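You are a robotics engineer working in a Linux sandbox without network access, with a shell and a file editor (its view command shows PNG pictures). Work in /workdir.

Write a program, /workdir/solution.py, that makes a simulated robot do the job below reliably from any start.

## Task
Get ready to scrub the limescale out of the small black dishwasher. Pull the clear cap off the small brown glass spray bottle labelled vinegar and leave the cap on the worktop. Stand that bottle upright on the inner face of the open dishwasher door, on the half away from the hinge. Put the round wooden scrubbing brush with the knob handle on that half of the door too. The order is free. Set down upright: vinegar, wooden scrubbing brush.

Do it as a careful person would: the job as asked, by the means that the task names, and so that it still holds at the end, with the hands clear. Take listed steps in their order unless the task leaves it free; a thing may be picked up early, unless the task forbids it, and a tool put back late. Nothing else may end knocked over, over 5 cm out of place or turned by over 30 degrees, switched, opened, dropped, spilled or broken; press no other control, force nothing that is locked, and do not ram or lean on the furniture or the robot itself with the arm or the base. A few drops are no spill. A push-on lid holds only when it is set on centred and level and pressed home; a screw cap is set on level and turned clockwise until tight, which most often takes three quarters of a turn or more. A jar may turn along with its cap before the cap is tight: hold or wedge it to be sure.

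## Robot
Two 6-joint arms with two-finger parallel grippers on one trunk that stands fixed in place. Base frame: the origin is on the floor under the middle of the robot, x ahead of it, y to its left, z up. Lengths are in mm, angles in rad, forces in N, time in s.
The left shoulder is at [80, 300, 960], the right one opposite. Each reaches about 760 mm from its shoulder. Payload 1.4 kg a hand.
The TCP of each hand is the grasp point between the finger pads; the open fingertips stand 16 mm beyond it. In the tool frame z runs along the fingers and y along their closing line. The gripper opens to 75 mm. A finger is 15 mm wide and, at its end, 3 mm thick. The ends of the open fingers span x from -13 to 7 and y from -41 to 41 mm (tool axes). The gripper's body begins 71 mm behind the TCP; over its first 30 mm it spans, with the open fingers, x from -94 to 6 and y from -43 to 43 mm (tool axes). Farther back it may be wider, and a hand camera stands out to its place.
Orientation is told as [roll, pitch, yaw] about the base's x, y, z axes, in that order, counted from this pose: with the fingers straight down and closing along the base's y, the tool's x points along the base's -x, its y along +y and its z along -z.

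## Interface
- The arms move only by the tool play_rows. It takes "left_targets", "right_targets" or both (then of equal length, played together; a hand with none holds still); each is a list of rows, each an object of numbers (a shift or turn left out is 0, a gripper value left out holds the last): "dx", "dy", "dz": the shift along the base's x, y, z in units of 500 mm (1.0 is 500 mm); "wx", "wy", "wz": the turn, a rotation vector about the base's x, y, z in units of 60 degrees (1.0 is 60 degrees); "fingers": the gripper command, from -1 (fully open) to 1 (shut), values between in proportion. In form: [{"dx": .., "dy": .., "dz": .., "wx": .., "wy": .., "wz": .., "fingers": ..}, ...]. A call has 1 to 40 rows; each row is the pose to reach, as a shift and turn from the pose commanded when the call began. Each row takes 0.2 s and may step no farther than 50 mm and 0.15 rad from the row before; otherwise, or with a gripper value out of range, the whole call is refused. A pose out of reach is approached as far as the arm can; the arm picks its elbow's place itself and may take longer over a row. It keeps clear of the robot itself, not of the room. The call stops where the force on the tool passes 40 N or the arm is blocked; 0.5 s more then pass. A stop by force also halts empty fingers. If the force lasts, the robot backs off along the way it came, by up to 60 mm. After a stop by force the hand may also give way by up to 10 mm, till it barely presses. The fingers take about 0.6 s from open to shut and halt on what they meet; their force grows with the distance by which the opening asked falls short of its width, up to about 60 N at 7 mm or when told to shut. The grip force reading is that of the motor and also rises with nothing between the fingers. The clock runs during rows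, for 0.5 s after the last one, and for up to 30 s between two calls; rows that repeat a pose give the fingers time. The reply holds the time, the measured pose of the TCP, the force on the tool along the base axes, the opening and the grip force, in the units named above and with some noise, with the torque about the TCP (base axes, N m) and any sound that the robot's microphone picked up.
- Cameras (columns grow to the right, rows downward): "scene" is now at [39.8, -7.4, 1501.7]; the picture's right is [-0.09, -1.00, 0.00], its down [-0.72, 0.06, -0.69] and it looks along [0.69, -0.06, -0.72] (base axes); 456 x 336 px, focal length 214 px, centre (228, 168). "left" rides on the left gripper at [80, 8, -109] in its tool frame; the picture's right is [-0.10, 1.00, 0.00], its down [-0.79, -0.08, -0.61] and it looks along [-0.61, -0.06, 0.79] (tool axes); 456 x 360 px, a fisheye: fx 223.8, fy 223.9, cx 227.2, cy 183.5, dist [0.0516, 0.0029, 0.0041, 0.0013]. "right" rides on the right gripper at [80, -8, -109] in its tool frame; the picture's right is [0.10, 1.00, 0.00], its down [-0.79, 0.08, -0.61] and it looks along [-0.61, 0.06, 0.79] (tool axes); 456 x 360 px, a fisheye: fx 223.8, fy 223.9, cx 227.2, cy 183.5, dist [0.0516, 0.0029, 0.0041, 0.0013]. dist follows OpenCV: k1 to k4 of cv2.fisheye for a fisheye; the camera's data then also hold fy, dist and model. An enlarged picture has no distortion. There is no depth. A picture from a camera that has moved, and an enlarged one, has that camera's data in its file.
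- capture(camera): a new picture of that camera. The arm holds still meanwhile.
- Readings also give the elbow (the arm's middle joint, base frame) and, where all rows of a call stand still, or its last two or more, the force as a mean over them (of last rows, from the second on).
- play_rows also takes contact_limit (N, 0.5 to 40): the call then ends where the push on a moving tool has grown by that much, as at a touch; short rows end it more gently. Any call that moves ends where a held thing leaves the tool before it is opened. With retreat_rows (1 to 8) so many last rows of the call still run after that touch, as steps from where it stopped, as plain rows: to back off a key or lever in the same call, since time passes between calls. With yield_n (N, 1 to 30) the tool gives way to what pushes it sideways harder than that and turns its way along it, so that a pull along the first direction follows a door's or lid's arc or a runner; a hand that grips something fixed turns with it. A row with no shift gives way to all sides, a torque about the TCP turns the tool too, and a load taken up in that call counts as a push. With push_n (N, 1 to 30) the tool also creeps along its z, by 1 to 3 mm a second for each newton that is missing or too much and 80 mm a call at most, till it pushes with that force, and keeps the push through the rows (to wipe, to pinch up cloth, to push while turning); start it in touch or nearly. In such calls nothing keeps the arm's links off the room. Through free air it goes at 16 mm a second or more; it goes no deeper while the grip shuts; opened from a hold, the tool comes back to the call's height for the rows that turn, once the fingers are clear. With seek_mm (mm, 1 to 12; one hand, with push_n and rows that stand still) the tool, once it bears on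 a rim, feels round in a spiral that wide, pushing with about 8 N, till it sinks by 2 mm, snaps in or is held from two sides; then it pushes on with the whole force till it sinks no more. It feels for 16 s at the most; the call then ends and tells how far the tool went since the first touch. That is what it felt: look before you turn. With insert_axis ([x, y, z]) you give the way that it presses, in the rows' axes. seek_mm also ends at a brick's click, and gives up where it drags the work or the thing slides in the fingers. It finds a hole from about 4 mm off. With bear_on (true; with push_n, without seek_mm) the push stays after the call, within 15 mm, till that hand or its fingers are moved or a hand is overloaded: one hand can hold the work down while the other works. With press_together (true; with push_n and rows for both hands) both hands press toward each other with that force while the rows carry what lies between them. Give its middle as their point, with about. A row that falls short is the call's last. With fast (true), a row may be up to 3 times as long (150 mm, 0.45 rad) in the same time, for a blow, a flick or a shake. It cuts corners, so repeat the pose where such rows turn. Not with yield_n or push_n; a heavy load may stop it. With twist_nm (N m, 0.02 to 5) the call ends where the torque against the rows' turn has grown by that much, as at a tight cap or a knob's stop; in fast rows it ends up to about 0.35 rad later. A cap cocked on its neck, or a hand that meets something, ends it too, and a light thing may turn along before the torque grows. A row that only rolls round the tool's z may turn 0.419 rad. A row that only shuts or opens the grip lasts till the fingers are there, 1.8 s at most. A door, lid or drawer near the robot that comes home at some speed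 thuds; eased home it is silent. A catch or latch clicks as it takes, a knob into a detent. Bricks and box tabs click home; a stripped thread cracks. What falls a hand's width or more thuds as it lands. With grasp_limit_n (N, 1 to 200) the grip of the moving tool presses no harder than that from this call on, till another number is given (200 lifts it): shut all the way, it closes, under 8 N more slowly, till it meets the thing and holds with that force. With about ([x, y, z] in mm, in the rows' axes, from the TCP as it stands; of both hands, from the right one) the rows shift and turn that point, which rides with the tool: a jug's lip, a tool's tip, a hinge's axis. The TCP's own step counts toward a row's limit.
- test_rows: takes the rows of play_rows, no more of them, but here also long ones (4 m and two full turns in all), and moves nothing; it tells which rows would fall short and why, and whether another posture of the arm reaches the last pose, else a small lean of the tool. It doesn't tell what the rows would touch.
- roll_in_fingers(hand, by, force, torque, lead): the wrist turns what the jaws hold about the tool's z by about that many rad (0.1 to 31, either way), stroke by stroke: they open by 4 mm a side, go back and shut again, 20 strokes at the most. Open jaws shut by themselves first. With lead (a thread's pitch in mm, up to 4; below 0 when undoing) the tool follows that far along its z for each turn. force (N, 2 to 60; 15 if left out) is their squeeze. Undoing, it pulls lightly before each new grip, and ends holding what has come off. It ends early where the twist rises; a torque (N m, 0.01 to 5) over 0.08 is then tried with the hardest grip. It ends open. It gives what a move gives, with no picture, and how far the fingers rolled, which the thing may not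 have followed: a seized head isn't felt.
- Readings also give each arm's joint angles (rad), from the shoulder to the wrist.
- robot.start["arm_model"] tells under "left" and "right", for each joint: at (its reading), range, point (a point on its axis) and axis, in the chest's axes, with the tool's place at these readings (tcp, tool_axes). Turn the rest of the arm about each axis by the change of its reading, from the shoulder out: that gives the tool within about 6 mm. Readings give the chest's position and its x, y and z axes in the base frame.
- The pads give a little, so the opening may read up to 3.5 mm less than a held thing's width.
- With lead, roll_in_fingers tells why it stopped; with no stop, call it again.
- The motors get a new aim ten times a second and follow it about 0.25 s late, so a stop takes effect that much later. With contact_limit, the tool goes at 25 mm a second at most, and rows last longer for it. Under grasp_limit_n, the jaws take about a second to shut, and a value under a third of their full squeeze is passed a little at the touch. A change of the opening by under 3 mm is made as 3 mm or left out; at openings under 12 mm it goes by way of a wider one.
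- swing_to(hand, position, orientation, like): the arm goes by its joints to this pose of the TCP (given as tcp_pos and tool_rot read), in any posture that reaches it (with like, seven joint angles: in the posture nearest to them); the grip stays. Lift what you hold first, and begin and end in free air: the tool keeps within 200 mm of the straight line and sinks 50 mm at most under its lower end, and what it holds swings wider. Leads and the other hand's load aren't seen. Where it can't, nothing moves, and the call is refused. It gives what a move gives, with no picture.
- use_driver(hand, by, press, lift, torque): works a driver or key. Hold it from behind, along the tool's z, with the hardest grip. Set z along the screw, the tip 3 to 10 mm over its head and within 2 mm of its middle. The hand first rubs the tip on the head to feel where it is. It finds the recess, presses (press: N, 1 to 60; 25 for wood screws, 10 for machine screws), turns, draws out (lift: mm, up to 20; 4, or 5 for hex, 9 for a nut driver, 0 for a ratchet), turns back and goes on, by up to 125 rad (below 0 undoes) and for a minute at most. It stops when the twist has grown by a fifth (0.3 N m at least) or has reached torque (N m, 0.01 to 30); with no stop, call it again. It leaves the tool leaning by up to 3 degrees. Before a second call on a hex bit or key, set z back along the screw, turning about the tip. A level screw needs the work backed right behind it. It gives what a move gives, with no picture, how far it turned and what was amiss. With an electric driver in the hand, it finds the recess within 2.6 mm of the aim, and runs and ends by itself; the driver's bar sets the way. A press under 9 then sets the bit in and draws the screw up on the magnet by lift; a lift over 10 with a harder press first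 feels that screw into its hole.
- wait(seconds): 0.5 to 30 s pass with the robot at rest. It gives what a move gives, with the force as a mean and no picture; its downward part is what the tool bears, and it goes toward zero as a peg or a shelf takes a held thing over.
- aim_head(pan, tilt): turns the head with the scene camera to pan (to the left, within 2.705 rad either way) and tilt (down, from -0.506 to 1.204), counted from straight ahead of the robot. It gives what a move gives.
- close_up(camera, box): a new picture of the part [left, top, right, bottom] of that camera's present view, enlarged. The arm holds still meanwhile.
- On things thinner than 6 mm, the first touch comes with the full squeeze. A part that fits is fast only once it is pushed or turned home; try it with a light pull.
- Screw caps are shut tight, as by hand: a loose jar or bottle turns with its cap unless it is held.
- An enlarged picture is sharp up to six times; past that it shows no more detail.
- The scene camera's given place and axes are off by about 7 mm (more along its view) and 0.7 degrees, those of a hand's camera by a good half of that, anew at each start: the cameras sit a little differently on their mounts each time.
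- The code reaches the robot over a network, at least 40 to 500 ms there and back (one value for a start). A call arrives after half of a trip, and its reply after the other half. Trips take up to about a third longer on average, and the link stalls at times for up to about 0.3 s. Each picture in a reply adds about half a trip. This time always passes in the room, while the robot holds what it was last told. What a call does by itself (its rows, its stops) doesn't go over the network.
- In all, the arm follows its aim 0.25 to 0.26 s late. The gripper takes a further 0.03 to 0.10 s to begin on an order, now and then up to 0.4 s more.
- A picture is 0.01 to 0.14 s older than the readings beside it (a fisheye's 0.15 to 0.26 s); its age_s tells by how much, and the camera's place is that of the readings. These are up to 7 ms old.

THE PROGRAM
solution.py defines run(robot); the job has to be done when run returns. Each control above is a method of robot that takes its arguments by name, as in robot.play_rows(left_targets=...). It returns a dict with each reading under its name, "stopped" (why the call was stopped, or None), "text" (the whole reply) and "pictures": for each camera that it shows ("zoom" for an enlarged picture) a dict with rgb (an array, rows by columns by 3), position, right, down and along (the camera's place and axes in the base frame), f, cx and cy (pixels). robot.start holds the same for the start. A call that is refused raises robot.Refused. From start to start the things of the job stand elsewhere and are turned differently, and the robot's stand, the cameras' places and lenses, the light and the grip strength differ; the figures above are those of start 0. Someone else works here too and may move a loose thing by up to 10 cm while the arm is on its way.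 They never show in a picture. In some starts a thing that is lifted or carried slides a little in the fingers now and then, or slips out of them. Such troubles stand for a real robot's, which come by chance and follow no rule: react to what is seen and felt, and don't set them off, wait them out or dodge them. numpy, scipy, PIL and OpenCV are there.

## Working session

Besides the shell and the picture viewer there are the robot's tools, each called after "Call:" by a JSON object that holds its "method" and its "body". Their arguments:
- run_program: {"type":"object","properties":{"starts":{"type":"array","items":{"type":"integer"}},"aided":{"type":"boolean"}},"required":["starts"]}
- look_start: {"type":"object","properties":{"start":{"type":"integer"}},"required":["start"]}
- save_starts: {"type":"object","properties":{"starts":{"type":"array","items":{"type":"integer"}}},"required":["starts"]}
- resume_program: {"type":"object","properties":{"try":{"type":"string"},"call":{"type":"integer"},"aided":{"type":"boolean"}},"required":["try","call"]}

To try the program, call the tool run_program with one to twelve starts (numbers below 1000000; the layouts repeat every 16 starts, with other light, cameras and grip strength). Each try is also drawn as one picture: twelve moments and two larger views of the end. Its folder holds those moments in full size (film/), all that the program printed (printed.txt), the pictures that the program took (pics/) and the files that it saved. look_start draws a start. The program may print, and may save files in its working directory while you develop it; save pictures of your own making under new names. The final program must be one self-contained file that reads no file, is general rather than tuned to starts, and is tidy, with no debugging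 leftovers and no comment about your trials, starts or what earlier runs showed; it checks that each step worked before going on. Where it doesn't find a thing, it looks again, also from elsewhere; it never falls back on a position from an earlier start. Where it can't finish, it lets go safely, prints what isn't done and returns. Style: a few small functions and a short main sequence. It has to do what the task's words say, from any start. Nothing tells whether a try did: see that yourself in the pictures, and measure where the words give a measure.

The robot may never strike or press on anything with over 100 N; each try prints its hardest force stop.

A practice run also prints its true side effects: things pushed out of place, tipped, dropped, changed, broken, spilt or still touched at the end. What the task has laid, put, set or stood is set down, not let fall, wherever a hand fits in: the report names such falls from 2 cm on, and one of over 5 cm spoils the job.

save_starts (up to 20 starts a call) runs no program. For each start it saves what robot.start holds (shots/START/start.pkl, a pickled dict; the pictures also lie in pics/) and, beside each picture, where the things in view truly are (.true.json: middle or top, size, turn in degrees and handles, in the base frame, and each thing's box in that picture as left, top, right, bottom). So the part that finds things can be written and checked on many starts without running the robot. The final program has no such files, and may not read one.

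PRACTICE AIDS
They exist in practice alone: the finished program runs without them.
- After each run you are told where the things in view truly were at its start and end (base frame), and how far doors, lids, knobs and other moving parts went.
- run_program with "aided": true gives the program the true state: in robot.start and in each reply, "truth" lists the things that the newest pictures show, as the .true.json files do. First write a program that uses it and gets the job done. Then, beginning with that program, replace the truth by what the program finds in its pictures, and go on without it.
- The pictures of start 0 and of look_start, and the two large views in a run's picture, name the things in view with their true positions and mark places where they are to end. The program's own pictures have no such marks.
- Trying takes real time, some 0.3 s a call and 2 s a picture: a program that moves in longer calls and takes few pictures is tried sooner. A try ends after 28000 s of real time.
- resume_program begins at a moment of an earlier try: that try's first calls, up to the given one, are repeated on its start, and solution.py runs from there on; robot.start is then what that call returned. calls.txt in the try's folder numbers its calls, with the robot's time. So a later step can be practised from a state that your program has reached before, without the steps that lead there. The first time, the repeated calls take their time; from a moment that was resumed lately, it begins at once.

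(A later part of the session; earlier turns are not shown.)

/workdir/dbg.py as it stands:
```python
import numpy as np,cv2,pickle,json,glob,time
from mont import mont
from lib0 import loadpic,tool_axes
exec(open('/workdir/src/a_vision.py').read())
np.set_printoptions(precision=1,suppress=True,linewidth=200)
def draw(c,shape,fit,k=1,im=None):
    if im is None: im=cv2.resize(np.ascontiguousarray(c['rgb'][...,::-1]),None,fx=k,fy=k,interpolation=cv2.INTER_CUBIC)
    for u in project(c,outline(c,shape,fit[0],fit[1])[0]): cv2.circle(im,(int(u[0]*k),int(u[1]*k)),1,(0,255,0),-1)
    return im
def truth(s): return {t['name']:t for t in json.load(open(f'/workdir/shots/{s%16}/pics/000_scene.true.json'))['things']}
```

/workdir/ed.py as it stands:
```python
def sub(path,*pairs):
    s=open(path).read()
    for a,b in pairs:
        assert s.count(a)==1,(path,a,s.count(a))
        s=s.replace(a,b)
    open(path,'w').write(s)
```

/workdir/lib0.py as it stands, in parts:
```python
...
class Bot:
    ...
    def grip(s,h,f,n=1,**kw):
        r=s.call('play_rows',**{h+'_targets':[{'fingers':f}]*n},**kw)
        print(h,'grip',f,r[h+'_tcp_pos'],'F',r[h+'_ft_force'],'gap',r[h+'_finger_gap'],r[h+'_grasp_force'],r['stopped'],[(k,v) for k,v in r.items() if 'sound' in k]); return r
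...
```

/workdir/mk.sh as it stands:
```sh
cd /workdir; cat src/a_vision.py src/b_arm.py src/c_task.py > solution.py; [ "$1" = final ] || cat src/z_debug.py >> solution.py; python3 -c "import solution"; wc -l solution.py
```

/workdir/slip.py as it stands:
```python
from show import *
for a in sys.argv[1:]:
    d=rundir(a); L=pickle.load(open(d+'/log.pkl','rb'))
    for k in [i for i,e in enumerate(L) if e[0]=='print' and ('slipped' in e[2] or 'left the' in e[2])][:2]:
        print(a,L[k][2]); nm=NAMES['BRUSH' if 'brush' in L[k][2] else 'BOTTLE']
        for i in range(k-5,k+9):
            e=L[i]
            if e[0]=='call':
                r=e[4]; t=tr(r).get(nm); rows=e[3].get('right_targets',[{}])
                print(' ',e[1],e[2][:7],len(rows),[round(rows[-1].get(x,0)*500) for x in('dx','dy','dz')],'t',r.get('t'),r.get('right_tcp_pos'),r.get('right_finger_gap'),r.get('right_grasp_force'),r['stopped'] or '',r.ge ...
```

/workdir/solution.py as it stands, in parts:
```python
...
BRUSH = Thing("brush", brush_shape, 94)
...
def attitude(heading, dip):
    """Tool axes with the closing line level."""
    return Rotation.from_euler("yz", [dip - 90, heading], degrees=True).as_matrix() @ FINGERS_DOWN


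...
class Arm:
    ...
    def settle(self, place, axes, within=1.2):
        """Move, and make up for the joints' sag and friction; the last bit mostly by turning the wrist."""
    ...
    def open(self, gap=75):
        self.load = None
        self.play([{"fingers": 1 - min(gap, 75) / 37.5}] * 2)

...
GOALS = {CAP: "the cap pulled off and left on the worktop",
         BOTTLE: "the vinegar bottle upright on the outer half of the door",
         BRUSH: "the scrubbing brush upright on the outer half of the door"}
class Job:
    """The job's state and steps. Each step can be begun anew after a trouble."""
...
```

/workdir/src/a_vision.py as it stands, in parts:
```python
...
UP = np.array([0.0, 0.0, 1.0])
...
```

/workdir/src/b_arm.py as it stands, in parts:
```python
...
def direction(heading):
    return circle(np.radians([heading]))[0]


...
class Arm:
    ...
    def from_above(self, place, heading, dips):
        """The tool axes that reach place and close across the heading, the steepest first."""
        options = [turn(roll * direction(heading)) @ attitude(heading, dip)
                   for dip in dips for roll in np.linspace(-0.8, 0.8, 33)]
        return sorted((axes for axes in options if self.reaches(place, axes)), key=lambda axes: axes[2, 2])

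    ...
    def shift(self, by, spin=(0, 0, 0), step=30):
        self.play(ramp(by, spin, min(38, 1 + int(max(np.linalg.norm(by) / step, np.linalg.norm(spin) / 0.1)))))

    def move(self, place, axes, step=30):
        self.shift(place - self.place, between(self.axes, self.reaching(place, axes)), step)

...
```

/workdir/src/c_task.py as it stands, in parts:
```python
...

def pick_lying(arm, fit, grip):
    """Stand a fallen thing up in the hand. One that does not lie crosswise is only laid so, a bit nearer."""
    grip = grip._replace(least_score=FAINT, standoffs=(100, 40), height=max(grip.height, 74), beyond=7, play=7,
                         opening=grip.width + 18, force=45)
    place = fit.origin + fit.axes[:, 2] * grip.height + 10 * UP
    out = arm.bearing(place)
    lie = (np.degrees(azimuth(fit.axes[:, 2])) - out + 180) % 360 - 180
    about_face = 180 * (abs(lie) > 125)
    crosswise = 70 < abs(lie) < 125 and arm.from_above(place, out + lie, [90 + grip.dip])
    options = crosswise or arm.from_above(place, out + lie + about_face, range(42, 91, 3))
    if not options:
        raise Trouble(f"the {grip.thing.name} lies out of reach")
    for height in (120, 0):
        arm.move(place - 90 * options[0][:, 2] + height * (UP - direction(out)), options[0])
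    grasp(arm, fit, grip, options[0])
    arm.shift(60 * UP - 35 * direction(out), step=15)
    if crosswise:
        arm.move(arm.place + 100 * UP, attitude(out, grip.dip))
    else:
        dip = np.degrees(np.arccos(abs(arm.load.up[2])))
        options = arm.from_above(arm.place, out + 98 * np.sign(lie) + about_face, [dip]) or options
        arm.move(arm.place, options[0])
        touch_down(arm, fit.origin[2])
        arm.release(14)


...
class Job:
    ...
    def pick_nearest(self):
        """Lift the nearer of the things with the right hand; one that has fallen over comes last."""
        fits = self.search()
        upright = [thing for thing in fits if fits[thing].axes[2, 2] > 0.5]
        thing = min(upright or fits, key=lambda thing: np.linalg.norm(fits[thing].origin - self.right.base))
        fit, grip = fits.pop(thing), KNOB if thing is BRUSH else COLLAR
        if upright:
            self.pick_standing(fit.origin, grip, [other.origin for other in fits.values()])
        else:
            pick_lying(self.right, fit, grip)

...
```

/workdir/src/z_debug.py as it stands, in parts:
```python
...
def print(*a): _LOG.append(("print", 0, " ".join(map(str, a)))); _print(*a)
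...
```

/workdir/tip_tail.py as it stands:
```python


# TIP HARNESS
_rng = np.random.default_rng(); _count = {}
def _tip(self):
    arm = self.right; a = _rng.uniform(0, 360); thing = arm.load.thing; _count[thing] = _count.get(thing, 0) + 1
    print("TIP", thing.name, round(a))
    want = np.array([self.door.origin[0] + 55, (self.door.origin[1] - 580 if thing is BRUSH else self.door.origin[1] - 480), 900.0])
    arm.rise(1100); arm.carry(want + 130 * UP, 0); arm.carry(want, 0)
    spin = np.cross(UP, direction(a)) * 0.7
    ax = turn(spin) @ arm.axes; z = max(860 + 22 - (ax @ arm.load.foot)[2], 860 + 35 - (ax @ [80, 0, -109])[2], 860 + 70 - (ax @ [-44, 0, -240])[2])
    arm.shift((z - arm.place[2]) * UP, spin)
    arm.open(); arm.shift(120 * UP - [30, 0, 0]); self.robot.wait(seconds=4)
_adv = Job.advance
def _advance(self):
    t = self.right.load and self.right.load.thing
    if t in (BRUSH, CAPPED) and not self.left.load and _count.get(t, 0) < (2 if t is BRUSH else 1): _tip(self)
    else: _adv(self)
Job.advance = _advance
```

```bash
cd /workdir && python3 lie.py 027 | grep -v "tilt 0$" | grep -v "nothing that" | grep -v ", 20.0\] \[" | grep -v "^    F" | grep -v " shut " | sed 's/\.0\([],]\)/\1/g' | cut -c1-125
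```

```text
027_start0
  P 35 TIP brush 43 
  S 48 BRUSH 0.51 0.55 tilt 98 [659, -356, 880] [ 774. -178.  880.] 176
  P 65 TIP capped bottle 41 
  S 78 CAPPED 0.37 0.58 tilt 91 [618, -268, 881] [ 616. -268.  881.] 30
  S 78 BRUSH 0.27 0.57 tilt 98 [659, -356, 880] [ 917. -532.  880.] -77
  S 80 CAPPED 0.32 0.59 tilt 91 [618, -268, 881] [ 603. -264.  880.] 28
  S 80 BRUSH 0.24 0.63 tilt 98 [659, -356, 880] [ 648. -344.  881.] 42
      101 shift [ 639. -335.  906.] 29.7 [ 0.9  1.5 -1. ] [621, -355, 904] 101 
      102 shift [ 637. -333.  913.] 29.7 [ 1.1  1.  -1.8] [639, -356, 907] 93 
  S 120 CAPPED 0.36 0.67 tilt 91 [618, -268, 881] [ 620. -269.  879.] 37
  S 120 BRUSH 0.30 0.70 tilt 98 [629, -357, 880] [ 632. -349.  880.] 89
      140 shift [ 598. -254.  896.] 21.9 [ 0.9  1.6 -0.6] [566, -276, 901] 98 
      141 shift [ 595. -256.  908.] 21.9 [ 1.4  1.  -1.8] [605, -293, 906] 90 
  S 157 CAPPED 0.38 0.82 tilt 91 [604, -294, 881] [ 611. -296.  878.] 106
  S 157 BRUSH 0.29 0.77 tilt 98 [699, -341, 880] [ 699. -334.  880.] 116
      167 shift [ 559. -262.  926.] 21.6 [ 1.3  1.9 -1.5] [569, -300, 923] 91 
      168 shift [ 555. -263. 1018.] 21.6 [-0.1  1.6  0. ] [553, -265, 977] 6 
  S 275 BRUSH 0.29 0.81 tilt 98 [699, -341, 880] [ 699. -333.  880.] 116
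      295 shift [ 641. -321.  917.] 30.0 [ 0.9  1.8 -1.9] [657, -346, 915] 96 
      296 shift [ 640. -318. 1013.] 30.0 [-0.   1.6 -0. ] [639, -317, 981] 9 
  P 296 TIP brush 289 
  S 315 BRUSH 0.31 0.68 tilt 98 [627, -412, 880] [ 631. -410.  880.] -68
      335 shift [ 611. -425.  908.] 29.7 [1.  1.5 1. ] [597, -398, 905] 101 
      336 shift [ 607. -425.  917.] 29.7 [1.2 1.9 1.7] [614, -396, 912] 93 
  S 361 BRUSH 0.30 0.71 tilt 98 [614, -396, 880] [ 616. -395.  880.] -102
      380 shift [ 584. -410.  906.] 29.7 [1.  1.1 1.4] [588, -379, 900] 98 
      381 shift [ 582. -413. 1002.] 29.7 [-0.1  1.6  0. ] [579, -415, 973] 12 
027_start12
  P 32 TIP brush 186 
  S 44 BRUSH 0.57 0.79 tilt 98 [609, -385, 880] [ 626. -393.  881.] -170
  P 63 TIP capped bottle 98 
  S 77 CAPPED 0.38 0.80 tilt 91 [599, -274, 881] [ 626. -286.  879.] 125
  S 77 BRUSH 0.32 0.80 tilt 98 [609, -385, 880] [ 627. -393.  881.] -171
      92 shift [ 548. -238.  943.] 21.3 [ 1.3  1.9 -1.9] [567, -280, 927] 90 
      93 shift [ 545. -240. 1035.] 21.3 [-0.   1.6  0. ] [553, -239, 975] 7 
  S 200 BRUSH 0.32 0.79 tilt 98 [609, -385, 880] [ 627. -393.  881.] -170
      215 shift [ 547. -390.  940.] 29.6 [ 1.   1.6 -0.4] [577, -381, 928] 97 
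      216 shift [ 546. -389.  952.] 0.0 [ 1.2  1.4 -0.9] [543, -387, 880] 98 stopped in row 6 (ri
  P 216 Trouble: the brush slipped out of the right hand 
  S 227 BRUSH 0.35 0.83 tilt 98 [543, -387, 880] [ 559. -398.  881.] -158
      246 shift [ 489. -394.  945.] 28.9 [ 1.3  1.6 -0.6] [517, -387, 940] 98 
      247 shift [ 488. -393.  950.] 28.9 [ 1.4  1.5 -1.3] [503, -369, 942] 92 
  P 368 Not done: the scrubbing brush upright on the outer half of the door 
027_start4
  P 36 TIP brush 188 
  S 48 BRUSH 0.58 0.79 tilt 98 [581, -401, 880] [ 572. -401.  881.] -178
  P 67 TIP capped bottle 6 
  S 81 CAPPED 0.35 0.78 tilt 91 [623, -281, 881] [ 616. -284.  879.] 4
  S 81 BRUSH 0.30 0.79 tilt 98 [581, -401, 880] [ 572. -401.  881.] -178
      99 shift [ 626. -279.  933.] 21.3 [ 0.7  1.5 -0.1] [588, -282, 934] 93 
      100 shift [ 623. -278.  942.] 21.3 [ 1.4  0.8 -1.9] [627, -315, 940] 89 
  S 121 CAPPED 0.34 0.74 tilt 91 [628, -316, 881] [ 628. -324.  878.] 100
  S 121 BRUSH 0.31 0.79 tilt 98 [581, -401, 880] [ 572. -401.  881.] -178
      135 shift [ 514. -392.  927.] 29.9 [ 1.3  1.5 -0.3] [547, -395, 927] 96 
      136 shift [ 514. -392.  937.] 29.9 [ 1.5  1.5 -1.4] [526, -365, 934] 92 
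  S 159 CAPPED 0.33 0.83 tilt 91 [628, -316, 881] [ 628. -324.  878.] 100
  S 159 BRUSH 0.26 0.63 tilt 98 [526, -367, 880] [ 521. -371.  880.] -124
      171 shift [ 482. -379.  930.] 29.9 [1.2 1.2 1.6] [495, -357, 931] 98 
      172 shift [ 477. -379. 1031.] 29.9 [-0.1  1.6  0. ] [474, -376, 1007] 8 
  P 172 TIP brush 297 
  S 185 CAPPED 0.35 0.72 tilt 91 [630, -314, 881] [ 629. -322.  879.] 102
  S 227 CAPPED 0.33 0.85 tilt 91 [630, -314, 881] [ 630. -322.  878.] 103
      242 shift [ 587. -277.  923.] 21.3 [ 1.2  1.9 -1.6] [593, -317, 919] 91 
      243 shift [ 584. -279. 1016.] 21.3 [-0.1  1.6  0. ] [580, -279, 981] 5 
027_start9
  P 35 TIP brush 20 
  S 48 BRUSH 0.47 0.73 tilt 98 [653, -306, 880] [ 654. -294.  880.] 29
  P 67 TIP capped bottle 169 
  S 79 CAPPED 0.35 0.85 tilt 91 [582, -213, 881] [ 587. -207.  879.] 162
  S 79 BRUSH 0.54 0.67 tilt 98 [653, -306, 880] [ 654. -294.  879.] 29
      99 shift [ 631. -295.  903.] 30.0 [ 0.8  1.6 -0.6] [611, -309, 905] 103 
      100 shift [ 628. -292.  914.] 30.0 [ 1.2  0.8 -1.9] [633, -316, 917] 92 
  S 121 CAPPED 0.33 0.85 tilt 91 [582, -213, 881] [ 587. -207.  879.] 162
  S 121 BRUSH 0.54 0.77 tilt 98 [636, -314, 880] [ 633. -300.  880.] 95
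      142 shift [ 653. -264.  903.] 47.7 [ 1.1  2.  -1.4] [644, -310, 880] 98 stopped in row 3 (ri
  P 144 Trouble: the right arm stopped in row 3 (right hand): the force on the ['pick_lying', 'grasp', 'release', 'shift']
  S 149 CAPPED 0.34 0.86 tilt 91 [616, -201, 881] [ 621. -195.  879.] 156
  S 149 BRUSH 0.44 0.69 tilt 98 [644, -310, 880] [ 641. -296.  881.] 70
      169 shift [ 608. -286.  905.] 29.6 [ 1.1  1.5 -1.3] [603, -310, 904] 99 
      170 shift [ 607. -283.  917.] 29.6 [ 1.2  1.2 -1.8] [611, -304, 916] 90 
  S 192 CAPPED 0.33 0.85 tilt 91 [616, -201, 881] [ 621. -196.  879.] 156
  S 192 BRUSH 0.46 0.75 tilt 98 [613, -303, 880] [ 610. -289.  881.] 97
      207 shift [ 575. -283.  929.] 30.0 [ 1.1  2.  -1.5] [578, -312, 925] 98 
      208 shift [ 573. -279. 1028.] 30.0 [-0.   1.5 -0. ] [568, -278, 1007] 10 
  P 208 TIP brush 169 
  S 220 CAPPED 0.33 0.85 tilt 91 [616, -201, 881] [ 621. -196.  879.] 156
  S 220 BRUSH 0.42 0.75 tilt 98 [544, -319, 880] [ 539. -308.  880.] 167
      240 shift [ 481. -310.  939.] 30.0 [1.5 1.6 0.2] [510, -316, 931] 97 
      241 shift [ 480. -309.  941.] 30.0 [1.4 1.7 1.3] [486, -337, 937] 99 
  S 269 CAPPED 0.34 0.86 tilt 91 [616, -201, 881] [ 621. -195.  879.] 156
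      293 shift [ 547. -192.  933.] 21.8 [1.2 1.6 0.7] [582, -209, 927] 90 
      294 shift [ 545. -193.  946.] 21.8 [1.4 1.8 1.4] [560, -229, 940] 90 
  S 318 CAPPED 0.33 0.85 tilt 91 [560, -229, 881] [ 563. -226.  877.] 113
      329 shift [ 514. -206.  932.] 21.5 [ 1.5  1.9 -1.5] [525, -240, 923] 90 
      330 shift [ 510. -208. 1025.] 21.5 [-0.1  1.6 -0. ] [504, -209, 994] 7 
  P 525 Not done: the scrubbing brush upright on the outer half of the door 
```

```bash
cd /workdir && python3 - <<'E'
from ed import sub
sub('src/c_task.py',
('''def pick_lying(arm, fit, grip):
    """Stand a fallen thing up in the hand. One that does not lie crosswise is only laid so, a bit nearer."""''',
'''def pick_lying(arm, fit, grip, safe_x):
    """Stand a fallen thing up in the hand. One that does not lie crosswise is only laid so, at safe_x."""'''),
('''    arm.shift(60 * UP - 35 * direction(out), step=15)''','''    arm.shift(70 * UP - 35 * direction(out), step=15)'''),
('''        dip = np.degrees(np.arccos(abs(arm.load.up[2])))
        options = arm.from_above(arm.place, out + 98 * np.sign(lie) + about_face, [dip]) or options
        arm.move(arm.place, options[0])
''','''        place, dip = np.r_[safe_x, arm.place[1:]], np.degrees(np.arccos(abs(arm.load.up[2])))
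        options = arm.from_above(place, out + 98 * np.sign(lie) + about_face, [dip]) or options
        arm.move(place, options[0])
'''),
('''pick_lying(self.right, fit, grip)''','''pick_lying(self.right, fit, grip, self.door.origin[0] + 25)'''))
E
sh mk.sh
```

```text
787 solution.py
```

Call:
{"method": "resume_program", "body": {"try": "020_start1614", "call": 85, "aided": true}}

```text
start 1614: the program crashed; ended at 131 s after 0 calls; force stops 0; side effects: mister tipped; mister was dropped, not set down; picture: runs/028_start1614/film.png
truly, at the start (base frame, mm): vinegar mister middle [669.0, -316.0, 915.0], turned 23.0 degrees; open dishwasher door top [555.0, 151.0, 1008.0], turned 0.0 degrees; wooden scrubbing brush middle [600.0, -250.0, 907.0], turned 0.0 degrees; vinegar mister cap middle [669.0, -316.0, 978.0], turned 23.0 degrees; vinegar mister button middle [669.0, -316.0, 981.0], slid to -0.0 (shut 0.0, open 4.0); dishwasher door middle [631.0, 150.0, 987.0], turned to 89.0 degrees (shut 0.0, open 89.0)
truly, at the end (base frame, mm): vinegar mister middle [680.0, -403.0, 881.0], turned 13.0 degrees; open dishwasher door top [555.0, 151.0, 1008.0], turned 0.0 degrees; wooden scrubbing brush middle [541.0, 87.0, 1055.0], turned 25.0 degrees; vinegar mister cap middle [694.0, -464.0, 880.0], turned 13.0 degrees; vinegar mister button middle [695.0, -467.0, 879.0], slid to -0.0 (shut 0.0, open 4.0)
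truly, parts that move: vinegar mister button slides from 0 (shut) to 4 (open) mm: -0 at the start, -0 to -0 on the way, -0 at the end; dishwasher door turns from 0 (shut) to 89 (open) degrees: 89 at the start, 89 to 89 on the way, 89 at the end; top kitchen unit drawer slides from 0 (shut) to 655 (open) mm: 0 at the start, 0 to 0 on the way, 0 at the end; second kitchen unit drawer slides from 0 (shut) to 655 (open) mm: 0 at the start, 0 to 0 on the way, 0 at the end; water tank slides from 0 (shut) to 200 (open) mm: 0 at the start, 0 to 0 on the way, 0 at the end; pepper jar clip turns from 0 (shut) to 80 (open) degrees: -0 at the start, -0 to -0 on the way, -0 at the end; pepper jar lid turns from 0 (shut) to 150 (open) degrees: -0 at the start, -0 to -0 on the way, -0 at the end; chilli jar clip turns from 0 (shut) to 80 (open) degrees: -0 at the start, -0 to -0 on the way, -0 at the end
Traceback (most recent call last):
  File "solution.py", line 785, in run
    try: _run(_Spy(robot))
         ~~~~^^^^^^^^^^^^^
  File "solution.py", line 749, in run
    job, troubles = Job(robot), 0
                    ~~~^^^^^^^
  File "solution.py", line 592, in __init__
    self.robot, self.head = robot, Head(robot)
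                                   ~~~~^^^^^^^
  File "solution.py", line 246, in __init__
    self.robot, self.place = robot, robot.start["pictures"]["scene"]["position"]
                                    ~~~~~~~~~~~~~~~~~~~~~~~^^^^^^^^^
KeyError: 'scene'
```

```bash
cd /workdir && sh mk.sh && python3 - <<'E'
import pickle
m=pickle.load(open('/workdir/shots/0/start.pkl','rb'))['arm_model']
open('/workdir/resume_tail.py','w').write('''
_run2 = run
def run(robot):
    robot.start["pictures"]["scene"] = robot.capture(camera="scene")["pictures"]["scene"]
    robot.start.setdefault("arm_model", %r)
    del GOALS[BRUSH]
    _i = Job.__init__
    def init(s, r): _i(s, r); s.vacated.append((np.array([600, -250, 860.0]), 5))
    Job.__init__ = init
    _run2(robot)
''' % m)
E
cat resume_tail.py >> solution.py
```

```text
787 solution.py
```

Call:
{"method": "resume_program", "body": {"try": "020_start1614", "call": 85, "aided": true}}

```text
start 1614: the program ran to its end; ended at 477 s after 213 calls; force stops 0; side effects: none; picture: runs/029_start1614/film.png
truly, at the start (base frame, mm): vinegar mister middle [669.0, -316.0, 915.0], turned 23.0 degrees; open dishwasher door top [555.0, 151.0, 1008.0], turned 0.0 degrees; wooden scrubbing brush middle [600.0, -250.0, 907.0], turned 0.0 degrees; vinegar mister cap middle [669.0, -316.0, 978.0], turned 23.0 degrees; vinegar mister button middle [669.0, -316.0, 981.0], slid to -0.0 (shut 0.0, open 4.0); dishwasher door middle [631.0, 150.0, 987.0], turned to 89.0 degrees (shut 0.0, open 89.0)
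truly, at the end (base frame, mm): vinegar mister middle [532.0, 201.0, 1064.0], turned -135.0 degrees; open dishwasher door top [555.0, 151.0, 1008.0], turned 0.0 degrees; wooden scrubbing brush middle [541.0, 87.0, 1055.0], turned 25.0 degrees; potted plant middle [374.0, 809.0, 1185.0], turned 0.0 degrees; vinegar mister button middle [533.0, 201.0, 1130.0], slid to -0.0 (shut 0.0, open 4.0); vinegar mister cap middle [606.0, -248.0, 874.0], turned 69.0 degrees; mixing bowl middle [20.0, 820.0, 1136.0], turned 0.0 degrees; bowl lid middle [14.0, 822.0, 1208.0], turned 0.0 degrees
truly, parts that move: vinegar mister button slides from 0 (shut) to 4 (open) mm: -0 at the start, -0 to -0 on the way, -0 at the end; dishwasher door turns from 0 (shut) to 89 (open) degrees: 89 at the start, 89 to 89 on the way, 89 at the end; top kitchen unit drawer slides from 0 (shut) to 655 (open) mm: 0 at the start, 0 to 0 on the way, 0 at the end; second kitchen unit drawer slides from 0 (shut) to 655 (open) mm: 0 at the start, 0 to 0 on the way, 0 at the end; third kitchen unit drawer slides from 0 (shut) to 655 (open) mm: 0 at the start, 0 to 0 on the way, 0 at the end; sign slider slides from 0 (shut) to 58 (open) mm: 0 at the start, 0 to 0 on the way, 0 at the end; tub light button slides from 0 (shut) to 2 (open) mm: -0 at the start, -0 to -0 on the way, -0 at the end; buckwheat jar clip turns from 0 (shut) to 80 (open) degrees: -0 at the start, -0 to -0 on the way, -0 at the end
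Trouble: the capped bottle slipped out of the right hand
Trouble: the capped bottle slipped out of the right hand
```

```bash
cd /workdir; python3 lie.py 029 | sed 's/\.0\([],]\)/\1/g' | cut -c1-135; python3 slip.py 029_start1614 | sed 's/the commanded pose is now the measured one//' | grep -v "aim_hea\|close_u\|capture" | cut -c1-200
```

```text
029_start1614
  S 14 CAPPED 0.31 0.66 tilt 91 [680, -403, 881] [ 674. -401.  881.] -73
    F 20 [ 686. -396.  878.] -75 -3 0.73 [680, -403, 881]
    F 23 [ 682. -399.  880.] -76 -3 0.73 [680, -403, 881]
    F 32 [ 678. -401.  880.] -76 -4 0.66 [680, -403, 881]
    F 41 [ 676. -404.  880.] -76 -4 0.68 [680, -403, 881]
      42 shut [ 683. -446.  881.] 21.6 [0.8 1.6 1.1] [679, -403, 881] 92 
      43 shift [ 618. -438.  883.] 21.6 [0.9 1.6 1.1] [613, -398, 882] 95 
      44 shift [ 571. -440.  890.] 21.6 [1.3 2.  1.7] [585, -407, 887] 86 
  S 58 CAPPED 0.31 0.72 tilt 91 [588, -407, 881] [ 587. -406.  879.] -110
    F 63 [ 594. -402.  885.] -111 0 0.81 [588, -407, 881]
    F 66 [ 593. -400.  882.] -111 2 0.77 [588, -407, 881]
    F 71 [ 592. -402.  883.] -111 0 0.78 [588, -407, 881]
      72 shut [ 576. -444.  888.] 21.3 [1.3 1.2 1.5] [589, -407, 881] 91 
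      73 shift [ 542. -432.  939.] 21.3 [1.4 1.3 1.5] [554, -393, 931] 91 
      74 shift [ 541. -435.  970.] 0.0 [1.1 1.5 1.2] [550, -439, 881] 91 stopped in row 5 (ri
  P 74 Trouble: the capped bottle slipped out of the right hand 
  S 79 CAPPED 0.31 0.72 tilt 91 [550, -439, 881] [ 550. -439.  879.] -114
    F 85 [ 556. -434.  885.] -114 -1 0.82 [550, -439, 881]
    F 88 [ 555. -433.  882.] -114 2 0.78 [550, -439, 881]
    F 90 [ 555. -435.  883.] -114 0 0.80 [550, -439, 881]
      91 shut [ 535. -476.  888.] 21.3 [1.4 1.3 1.4] [550, -439, 881] 91 
      92 shift [ 504. -461.  947.] 0.0 [1.5 1.3 1.4] [526, -434, 881] 91 stopped in row 7 (ri
  P 92 Trouble: the capped bottle slipped out of the right hand 
  S 97 CAPPED 0.34 0.73 tilt 91 [526, -434, 881] [ 526. -434.  879.] -115
    F 104 [ 533. -429.  885.] -116 -1 0.78 [526, -434, 881]
    F 107 [ 532. -428.  883.] -116 2 0.77 [526, -434, 881]
    F 112 [ 531. -429.  884.] -116 -1 0.78 [526, -434, 881]
      113 shut [ 511. -470.  891.] 21.3 [1.4 1.3 1.5] [526, -434, 881] 91 
      114 shift [ 481. -455.  948.] 21.3 [1.5 1.3 1.4] [497, -418, 937] 91 
      115 shift [ 474. -452. 1042.] 21.3 [-0.   1.6 -0. ] [473, -450, 1001] 9 
029_start1614 Trouble: the capped bottle slipped out of the right hand
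  72 play_ro 3 [0, 0, 0] t 246.5 [575.7, -444.0, 888.1] 21.3 40.5   ([589.0, -407.0, 881.0], 91)
  73 play_ro 7 [-34, 10, 70] t 248.6 [541.6, -431.7, 938.9] 21.3 40.5   ([554.0, -393.0, 931.0], 91)
  74 play_ro 22 [0, 0, 100] t 251.0 [541.3, -435.0, 970.1] 0.0 45.3 stopped in row 5 (right hand): the held thing left the tool;   ([550.0, -439.0, 881.0], 91)
  75 play_ro 10 [0, 0, 130] t 253.7 [540.6, -433.6, 1105.0] 0.0 45.4   ([550.0, -439.0, 881.0], 91)
  76 play_ro 15 [-141, -46, 25] t 257.4 [401.0, -480.2, 1125.0] 0.0 45.6   ([550.0, -439.0, 881.0], 91)
  80 play_ro 21 [4, 19, -32] t 267.7 [402.7, -467.8, 1102.4] 0.0 45.1   ([550.0, -439.0, 881.0], 91)
029_start1614 Trouble: the capped bottle slipped out of the right hand
  89 play_ro 4 [5, 12, -40] t 281.6 [536.1, -475.6, 891.6] 39.9 0.1   ([550.0, -439.0, 881.0], 91)
  91 play_ro 3 [0, 0, 0] t 284.2 [535.2, -475.5, 888.1] 21.3 41.0   ([550.0, -439.0, 881.0], 91)
  92 play_ro 7 [-33, 12, 70] t 286.8 [504.1, -461.4, 946.7] 0.0 1.3 stopped in row 7 (right hand): the held thing left the tool;   ([526.0, -434.0, 881.0], 91)
  93 play_ro 12 [0, 0, 153] t 290.0 [504.5, -460.6, 1093.2] 0.0 1.5   ([526.0, -434.0, 881.0], 91)
  94 play_ro 20 [-104, -19, 37] t 294.7 [399.9, -481.1, 1136.3] 0.0 0.8   ([526.0, -434.0, 881.0], 91)
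  98 play_ro 21 [-16, 25, -44] t 304.7 [388.5, -463.8, 1108.8] 0.0 1.2   ([526.0, -434.0, 881.0], 91)
```

```bash
cd /workdir && python3 - <<'E'
from show import *
for e in pickle.load(open('runs/029_start1614/log.pkl','rb')):
    if e[0]=='call' and (e[1] in (22,24,26,28,31,33,36,40,42,43,44,45,46)) and e[2]=='play_rows':
        r=e[4]; row=e[3]['right_targets'][-1]; print(e[1],np.round([row.get(k,0)*500 for k in('dx','dy','dz')]),r['right_tcp_pos'],np.array(r['right_joint angles'])[[1,3,4]].tolist(),r['right_ft_force'],[v[:90] for k,v in r.items() if 'reach' in k])
for d in sorted(glob.glob('runs/02[47]*')+glob.glob('runs/016*')):
    J=[(e[4]['right_joint angles'][3],[x for x in e[5] if x in('pick_nearest','pick_lying','set_down','_tip')][-1:]) for e in pickle.load(open(d+'/log.pkl','rb')) if e[0]=='call' and e[2]=='play_rows']
    print(d[5:],min(J),end='; ')
E
python3 show.py 029_start1614 p 41 112 >/dev/null
```

```text
22 [  1.   0. -15.] [669.9, -433.6, 913.1] [0.99, 0.782, 0.724] [-9.5, 2.3, -1.4] []
24 [ 19.  -8. -30.] [689.6, -440.2, 888.2] [1.133, 0.618, 0.731] [-13.2, 3.2, 0.8] []
26 [-1. -1. -5.] [690.7, -440.4, 888.1] [1.166, 0.546, 0.78] [6.5, -2.3, 6.0] []
28 [-1. -1. -4.] [690.4, -440.9, 887.0] [1.216, 0.442, 0.848] [-4.8, 1.0, 5.7] []
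31 [-1. -1. -4.] [690.6, -440.5, 886.2] [1.25, 0.372, 0.892] [-0.2, -0.8, 8.2] []
33 [-6. -3. -3.] [689.2, -443.2, 886.5] [1.129, 0.628, 0.721] [4.5, -0.2, 8.4] []
36 [-4.  0. -3.] [688.7, -443.0, 885.8] [1.147, 0.593, 0.75] [-8.6, 3.6, 5.3] []
40 [-4. -0. -2.] [688.2, -443.4, 885.5] [1.159, 0.565, 0.771] [-0.1, 0.9, 6.3] []
42 [0 0 0] [683.2, -445.5, 880.7] [1.157, 0.576, 0.785] [2.0, 0.4, 7.8] []
43 [-34.   8.  70.] [618.2, -438.2, 883.1] [0.963, 0.852, 0.89] [7.8, -1.7, 0.0] []
44 [-38.   0.   0.] [571.2, -440.2, 890.0] [1.019, 0.658, 1.349] [-9.5, 0.2, -3.1] []
45 [-0. -0. -4.] [572.7, -440.6, 889.8] [1.021, 0.66, 1.342] [0.7, -0.1, 0.9] []
46 [-0. -0. -4.] [574.1, -440.8, 885.6] [1.019, 0.679, 1.319] [1.8, -0.9, 0.7] []
016_start32 (0.459, []); 016_start33 (0.785, ['set_down']); 016_start34 (0.74, ['set_down']); 016_start35 (0.794, ['set_down']); 016_start36 (0.302, []); 016_start37 (0.679, ['set_down']); 016_start39 (0.625, ['set_down']); 016_start41 (0.813, ['set_down']); 016_start42 (0.339, []); 016_start45 (0.614, ['set_down']); 016_start46 (0.627, ['set_down']); 016_start47 (0.635, ['set_down']); 024_start1613 (0.709, ['set_down']); 024_start22 (0.712, ['set_down']); 024_start33 (0.806, ['set_down']); 024_start42 (0.248, []); 027_start0 (0.422, ['pick_lying']); 027_start12 (0.504, ['_tip']); 027_start4 (0.291, ['_tip']); 027_start9 (0.368, ['_tip']); 
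```

View /workdir/tmp/m.png

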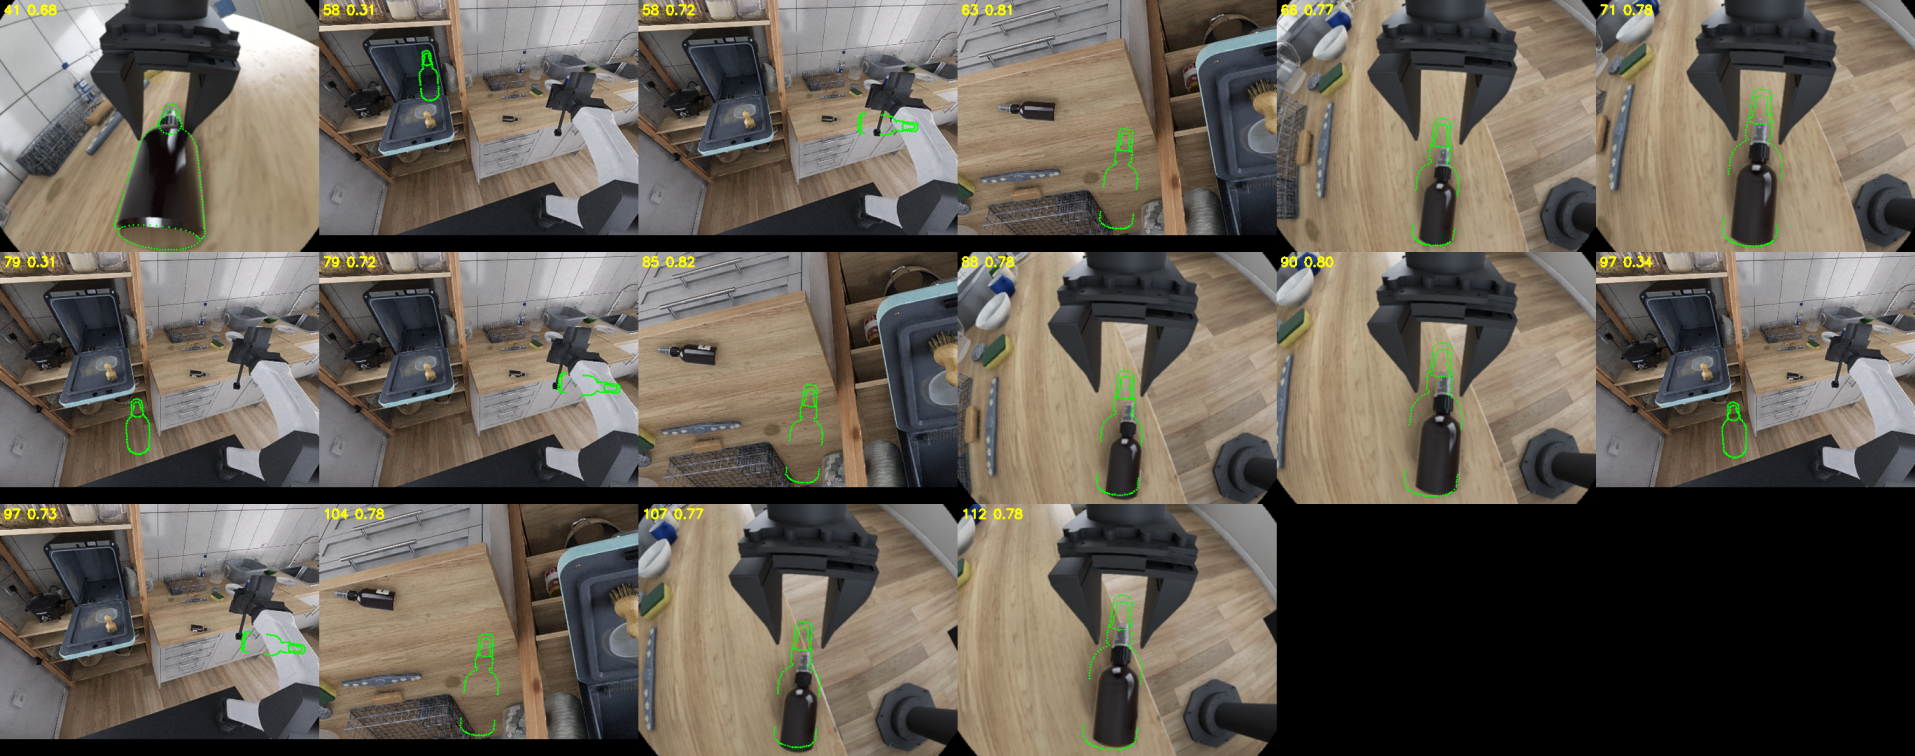

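```bash
cd /workdir && python3 - <<'E'
from ed import sub
sub('src/c_task.py',
('''    arm.shift(70 * UP - 35 * direction(out), step=15)
    if crosswise:
        arm.move(arm.place + 100 * UP, attitude(out, grip.dip))
    else:
        place, dip = np.r_[safe_x, arm.place[1:]], np.degrees(np.arccos(abs(arm.load.up[2])))
''','''    arm.settle(arm.place + 60 * UP, arm.axes, within=7)
    place = np.r_[safe_x, arm.place[1:]]
    if crosswise:
        arm.move(place + 100 * UP, attitude(out, grip.dip))
    else:
        dip = np.degrees(np.arccos(abs(arm.load.up[2])))
'''))
sub('tip_tail.py',('(2 if t is BRUSH else 1)','1'))
E
sh mk.sh; cat tip_tail.py >> solution.py
```

```text
788 solution.py
```

Call:
{"method": "run_program", "body": {"starts": [2,3,6,15], "aided": true}}

```text
start 2: the program ran to its end; ended at 381 s after 230 calls; force stops 0; side effects: mister tipped; pot brush tipped; mister was dropped, not set down; picture: runs/030_start2/film.png
truly, at the start (base frame, mm): vinegar mister middle [681.0, -214.0, 915.0], turned -37.0 degrees; open dishwasher door top [555.0, 201.0, 1008.0], turned 0.0 degrees; wooden scrubbing brush middle [600.0, -200.0, 907.0], turned 0.0 degrees; dishwasher door middle [631.0, 200.0, 987.0], turned to 89.0 degrees (shut 0.0, open 89.0)
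truly, at the end (base frame, mm): vinegar mister middle [581.0, -272.0, 881.0], turned -67.0 degrees; open dishwasher door top [555.0, 201.0, 1008.0], turned 0.0 degrees; wooden scrubbing brush middle [656.0, -365.0, 880.0], turned -100.0 degrees; vinegar mister button middle [521.0, -298.0, 879.0], slid to -0.0 (shut 0.0, open 4.0); vinegar mister cap middle [524.0, -297.0, 880.0], turned -67.0 degrees; potted plant middle [374.0, 859.0, 1185.0], turned 0.0 degrees
truly, parts that move: dishwasher door turns from 0 (shut) to 89 (open) degrees: 89 at the start, 89 to 89 on the way, 89 at the end; vinegar mister button slides from 0 (shut) to 4 (open) mm: -0 at the start, -0 to -0 on the way, -0 at the end; top kitchen unit drawer slides from 0 (shut) to 655 (open) mm: 0 at the start, 0 to 0 on the way, 0 at the end; start key slides from 0 (shut) to 2 (open) mm: -0 at the start, -0 to -0 on the way, -0 at the end; power key slides from 0 (shut) to 2 (open) mm: -0 at the start, -0 to -0 on the way, -0 at the end; second kitchen unit drawer slides from 0 (shut) to 655 (open) mm: 0 at the start, 0 to 0 on the way, 0 at the end; sign slider slides from 0 (shut) to 58 (open) mm: 0 at the start, 0 to 0 on the way, 0 at the end; third kitchen unit drawer slides from 0 (shut) to 655 (open) mm: 0 at the start, 0 to 0 on the way, 0 at the end
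TIP brush 355
TIP capped bottle 215
Trouble: the brush is not where the right hand expected it
Trouble: the brush is not where the right hand expected it
Trouble: the brush is not where the right hand expected it
Trouble: the brush is not where the right hand expected it
Trouble: the brush is not where the right hand expected it
Trouble: the brush is not where the right hand expected it
Trouble: the brush is not where the right hand expected it
Not done: the vinegar bottle upright on the outer half of the door
Not done: the scrubbing brush upright on the outer half of the door
Not done: the cap pulled off and left on the worktop

start 3: the program ran to its end; ended at 669 s after 423 calls; force stops 3, the hardest at 40 N; side effects: pot brush tipped; picture: runs/030_start3/film.png
truly, at the start (base frame, mm): vinegar mister middle [657.0, -323.0, 915.0], turned 118.0 degrees; open dishwasher door top [605.0, 151.0, 1008.0], turned 0.0 degrees; wooden scrubbing brush middle [650.0, -250.0, 907.0], turned 0.0 degrees; vinegar mister cap middle [657.0, -323.0, 978.0], turned 118.0 degrees; vinegar mister button middle [657.0, -323.0, 981.0], slid to -0.0 (shut 0.0, open 4.0); dishwasher door middle [681.0, 150.0, 987.0], turned to 89.0 degrees (shut 0.0, open 89.0)
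truly, at the end (base frame, mm): vinegar mister middle [579.0, 214.0, 1064.0], turned -165.0 degrees; open dishwasher door top [605.0, 151.0, 1008.0], turned 0.0 degrees; wooden scrubbing brush middle [749.0, -418.0, 880.0], turned -80.0 degrees; potted plant middle [424.0, 809.0, 1185.0], turned 0.0 degrees; vinegar mister cap middle [659.0, -323.0, 874.0], turned 14.0 degrees; vinegar mister button middle [580.0, 214.0, 1130.0], slid to -0.0 (shut 0.0, open 4.0)
truly, parts that move: vinegar mister button slides from 0 (shut) to 4 (open) mm: -0 at the start, -0 to -0 on the way, -0 at the end; dishwasher door turns from 0 (shut) to 89 (open) degrees: 89 at the start, 89 to 89 on the way, 89 at the end; start key slides from 0 (shut) to 2 (open) mm: -0 at the start, -0 to -0 on the way, -0 at the end; power key slides from 0 (shut) to 2 (open) mm: -0 at the start, -0 to -0 on the way, -0 at the end; top kitchen unit drawer slides from 0 (shut) to 655 (open) mm: 0 at the start, 0 to 0 on the way, 0 at the end; second kitchen unit drawer slides from 0 (shut) to 655 (open) mm: 0 at the start, 0 to 0 on the way, 0 at the end; sign slider slides from 0 (shut) to 58 (open) mm: 0 at the start, 0 to 0 on the way, 0 at the end; tub light button slides from 0 (shut) to 2 (open) mm: -0 at the start, -0 to -0 on the way, -0 at the end
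Trouble: the brush is not where the right hand expected it
TIP capped bottle 131
TIP brush 295
Trouble: the right hand has a bad hold of the capped bottle
Trouble: the right hand has a bad hold of the capped bottle
Trouble: the right arm stopped in row 1 (right hand): the force on the tool passed its limit at 40 N (the readings are from after the stop); the commanded pose is now the measured one
Trouble: the brush is not where the right hand expected it
Trouble: the right arm stopped in row 2 (right hand): the force on the tool passed its limit at 40 N (the readings are from after the stop); the commanded pose is now the measured one
Trouble: the right arm stopped in row 1 (right hand): the force on the tool passed its limit at 40 N (the readings are from after the stop); the commanded pose is now the measured one
Not done: the scrubbing brush upright on the outer half of the door

start 6: the program ran to its end; ended at 443 s after 297 calls; force stops 1, the hardest at 40 N; side effects: none; picture: runs/030_start6/film.png
truly, at the start (base frame, mm): vinegar mister middle [664.0, -227.0, 915.0], turned -86.0 degrees; open dishwasher door top [555.0, 201.0, 1008.0], turned 0.0 degrees; wooden scrubbing brush middle [600.0, -200.0, 907.0], turned 0.0 degrees; vinegar mister cap middle [664.0, -227.0, 978.0], turned -86.0 degrees; vinegar mister button middle [664.0, -227.0, 981.0], slid to -0.0 (shut 0.0, open 4.0); dishwasher door middle [631.0, 200.0, 987.0], turned to 89.0 degrees (shut 0.0, open 89.0)
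truly, at the end (base frame, mm): vinegar mister middle [556.0, 258.0, 1063.0], turned 26.0 degrees; open dishwasher door top [555.0, 201.0, 1008.0], turned 0.0 degrees; wooden scrubbing brush middle [533.0, 130.0, 1055.0], turned 1.0 degrees; vinegar mister button middle [557.0, 258.0, 1129.0], slid to -0.0 (shut 0.0, open 4.0); potted plant middle [374.0, 859.0, 1185.0], turned 0.0 degrees; vinegar mister cap middle [602.0, -201.0, 874.0], turned -144.0 degrees
truly, parts that move: vinegar mister button slides from 0 (shut) to 4 (open) mm: -0 at the start, -0 to -0 on the way, -0 at the end; dishwasher door turns from 0 (shut) to 89 (open) degrees: 89 at the start, 89 to 89 on the way, 89 at the end; start key slides from 0 (shut) to 2 (open) mm: -0 at the start, -0 to -0 on the way, -0 at the end; top kitchen unit drawer slides from 0 (shut) to 655 (open) mm: 0 at the start, 0 to 0 on the way, 0 at the end; power key slides from 0 (shut) to 2 (open) mm: -0 at the start, -0 to -0 on the way, -0 at the end; second kitchen unit drawer slides from 0 (shut) to 655 (open) mm: 0 at the start, 0 to 0 on the way, 0 at the end; sign slider slides from 0 (shut) to 58 (open) mm: 0 at the start, 0 to 0 on the way, 0 at the end; tub light button slides from 0 (shut) to 2 (open) mm: -0 at the start, -0 to -0 on the way, -0 at the end
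TIP brush 341
TIP capped bottle 60

start 15: the program ran to its end; ended at 630 s after 428 calls; force stops 0; side effects: none; picture: runs/030_start15/film.png
truly, at the start (base frame, mm): vinegar mister middle [620.0, -229.0, 915.0], turned -12.0 degrees; open dishwasher door top [555.0, 251.0, 1008.0], turned 0.0 degrees; wooden scrubbing brush middle [600.0, -150.0, 907.0], turned 0.0 degrees; vinegar mister cap middle [620.0, -229.0, 978.0], turned -12.0 degrees; vinegar mister button middle [620.0, -229.0, 981.0], slid to -0.0 (shut 0.0, open 4.0); dishwasher door middle [631.0, 250.0, 987.0], turned to 89.0 degrees (shut 0.0, open 89.0)
truly, at the end (base frame, mm): vinegar mister middle [554.0, 305.0, 1063.0], turned -136.0 degrees; open dishwasher door top [555.0, 251.0, 1008.0], turned 0.0 degrees; wooden scrubbing brush middle [548.0, 188.0, 1055.0], turned -66.0 degrees; vinegar mister button middle [555.0, 305.0, 1129.0], slid to -0.0 (shut 0.0, open 4.0); dishwasher door middle [631.0, 251.0, 987.0], turned to 89.0 degrees (shut 0.0, open 89.0); potted plant middle [374.0, 909.0, 1185.0], turned 0.0 degrees
truly, parts that move: vinegar mister button slides from 0 (shut) to 4 (open) mm: -0 at the start, -0 to -0 on the way, -0 at the end; dishwasher door turns from 0 (shut) to 89 (open) degrees: 89 at the start, 89 to 89 on the way, 89 at the end; start key slides from 0 (shut) to 2 (open) mm: -0 at the start, -0 to -0 on the way, -0 at the end; power key slides from 0 (shut) to 2 (open) mm: -0 at the start, -0 to -0 on the way, -0 at the end; top kitchen unit drawer slides from 0 (shut) to 655 (open) mm: 0 at the start, 0 to 0 on the way, 0 at the end; second kitchen unit drawer slides from 0 (shut) to 655 (open) mm: 0 at the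 start, 0 to 0 on the way, 0 at the end; sign slider slides from 0 (shut) to 58 (open) mm: 0 at the start, 0 to 0 on the way, 0 at the end; tub light button slides from 0 (shut) to 2 (open) mm: -0 at the start, -0 to -0 on the way, -0 at the end
TIP brush 351
TIP capped bottle 276
Trouble: the brush is not where the right hand expected it
Trouble: the brush is not where the right hand expected it
Trouble: the brush is not where the right hand expected it
Trouble: the brush is not where the right hand expected it
Trouble: the brush is not where the right hand expected it
```

```bash
cd /workdir && f(){ python3 lie.py $1 | grep -v "tilt 0$" | sed 's/\.0\([],]\)/\1/g' | cut -c1-125; }; f 030_start2 | head -16; f 030_start15 | grep -B5 "Trouble" | head -14; f 030_start3 | grep -B3 "bad hold\|stopped" | head -16; python3 show.py 030_start6 c | grep -B3 -A1 stopped | cut -c1-120
```

```text
030_start2
  P 34 TIP brush 355 
  S 47 BRUSH 0.54 0.64 tilt 98 [656, -360, 880] [ 656. -358.  879.] -1
  P 65 TIP capped bottle 215 
  S 77 CAPPED 0.35 0.87 tilt 91 [581, -272, 881] [ 588. -270.  878.] -159
  S 77 BRUSH 0.34 0.64 tilt 98 [656, -360, 880] [ 656. -358.  879.] -1
    F 83 [ 655. -359.  873.] -1 -10 0.68 [656, -360, 880]
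    F 86 [ 660. -356.  869.] 2 -13 0.45 [656, -360, 880]
    F 94 [ 678. -355.  852.] 2 -15 0.33 [656, -360, 880]
  P 96 Trouble: the brush is not where the right hand expected it 
  S 101 CAPPED 0.35 0.87 tilt 91 [581, -272, 881] [ 588. -270.  878.] -159
  S 101 BRUSH 0.32 0.64 tilt 98 [656, -360, 880] [ 656. -358.  880.] -1
    F 107 [ 659. -357.  870.] -2 -8 0.63 [656, -360, 880]
    F 110 [ 657. -359.  873.] -3 -12 0.42 [656, -360, 880]
    F 115 [ 671. -359.  860.] -2 -12 0.24 [656, -360, 880]
  P 117 Trouble: the brush is not where the right hand expected it 
      94 shift [ 617. -297.  940.] 21.5 [1.2 1.2 1.4] [619, -259, 934] 91 
      95 shift [ 596. -293. 1026.] 21.5 [-0.   1.6  0. ] [591, -293, 990] 9 
  S 192 BRUSH 0.54 0.69 tilt 98 [687, -355, 880] [ 697. -376.  880.] -28
    F 198 [ 693. -356.  876.] -27 -6 0.49 [687, -355, 880]
    F 201 [ 693. -355.  875.] -27 -9 0.30 [687, -355, 880]
  P 203 Trouble: the brush is not where the right hand expected it 
  S 214 BRUSH 0.55 0.72 tilt 98 [687, -355, 880] [ 698. -376.  880.] -28
    F 220 [ 692. -356.  877.] -29 -8 0.57 [687, -355, 880]
    F 223 [ 679. -347.  884.] -30 -8 0.33 [687, -355, 880]
  P 225 Trouble: the brush is not where the right hand expected it 
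  S 236 BRUSH 0.53 0.74 tilt 98 [687, -355, 880] [ 700. -376.  879.] -29
    F 242 [ 692. -356.  878.] -27 -6 0.57 [687, -355, 880]
    F 246 [ 688. -350.  881.] -26 -6 0.33 [687, -355, 880]
  P 248 Trouble: the brush is not where the right hand expected it 
    F 116 [ 641. -343.  883.] 148 -8 0.67 [619, -334, 881]
    F 125 [ 638. -338.  887.] 150 -6 0.68 [627, -334, 881]
      126 shut [ 604. -319.  885.] 39.3 [1.1 1.6 0.5] [627, -334, 881] 91 
  P 128 Trouble: the right hand has a bad hold of the capped bottle 
--
    F 145 [ 638. -340.  891.] 150 -6 0.67 [629, -334, 881]
    F 152 [ 639. -337.  890.] 150 -9 0.67 [621, -332, 885]
      153 shut [ 599. -317.  893.] 39.8 [1.2 1.6 0.5] [621, -332, 885] 91 
  P 155 Trouble: the right hand has a bad hold of the capped bottle 
  P 156 Trouble: the right arm stopped in row 1 (right hand): the force on the ['park', 'rise', 'move', 'shift']
--
    F 360 [ 740. -432.  901.] -72 -5 0.57 [736, -423, 880]
    F 364 [ 743. -435.  897.] -72 -4 0.59 [736, -423, 880]
    F 375 [ 755. -435.  891.] -70 0 0.40 [739, -423, 880]
      382 shift [ 776. -464.  911.] 48.0 [0.3 1.6 1.1] [743, -421, 880] 98 stopped in row 2 (ri
  P 384 Trouble: the right arm stopped in row 2 (right hand): the force on the ['pick_lying', 'grasp', 'release', 'shift']
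37 _tip R d-0,-0,-37 p602.4,-379.8,943.8 r13.4,-31.0,-10.7 F-12.1,3.6,-2.8 g29.5 
38 open R d0,0,0 p604.0,-379.4,945.1 r13.2,-31.3,-10.5 F0.3,0.2,0.2 g75.0  right hand out of reach, approrow 1 (row 1: t
39 _tip R d-30,0,120 p576.8,-378.3,1064.5 r12.9,-35.5,-10.5 F-6.4,1.1,-3.0 g75.0 
40 _tip L d0,0,0 p329.2,519.2,1151.9 r0.7,-54.8,29.3 F-0.3,-0.7,-0.2 g75.0 R d0,0,0 p580.1,-378.7,1034.6 r13.0,-32.2,-10
41 rise R d0,0,36 p577.4,-378.3,1058.4 r13.2,-37.5,-10.6 F12.1,-2.4,6.0 g75.0 
```

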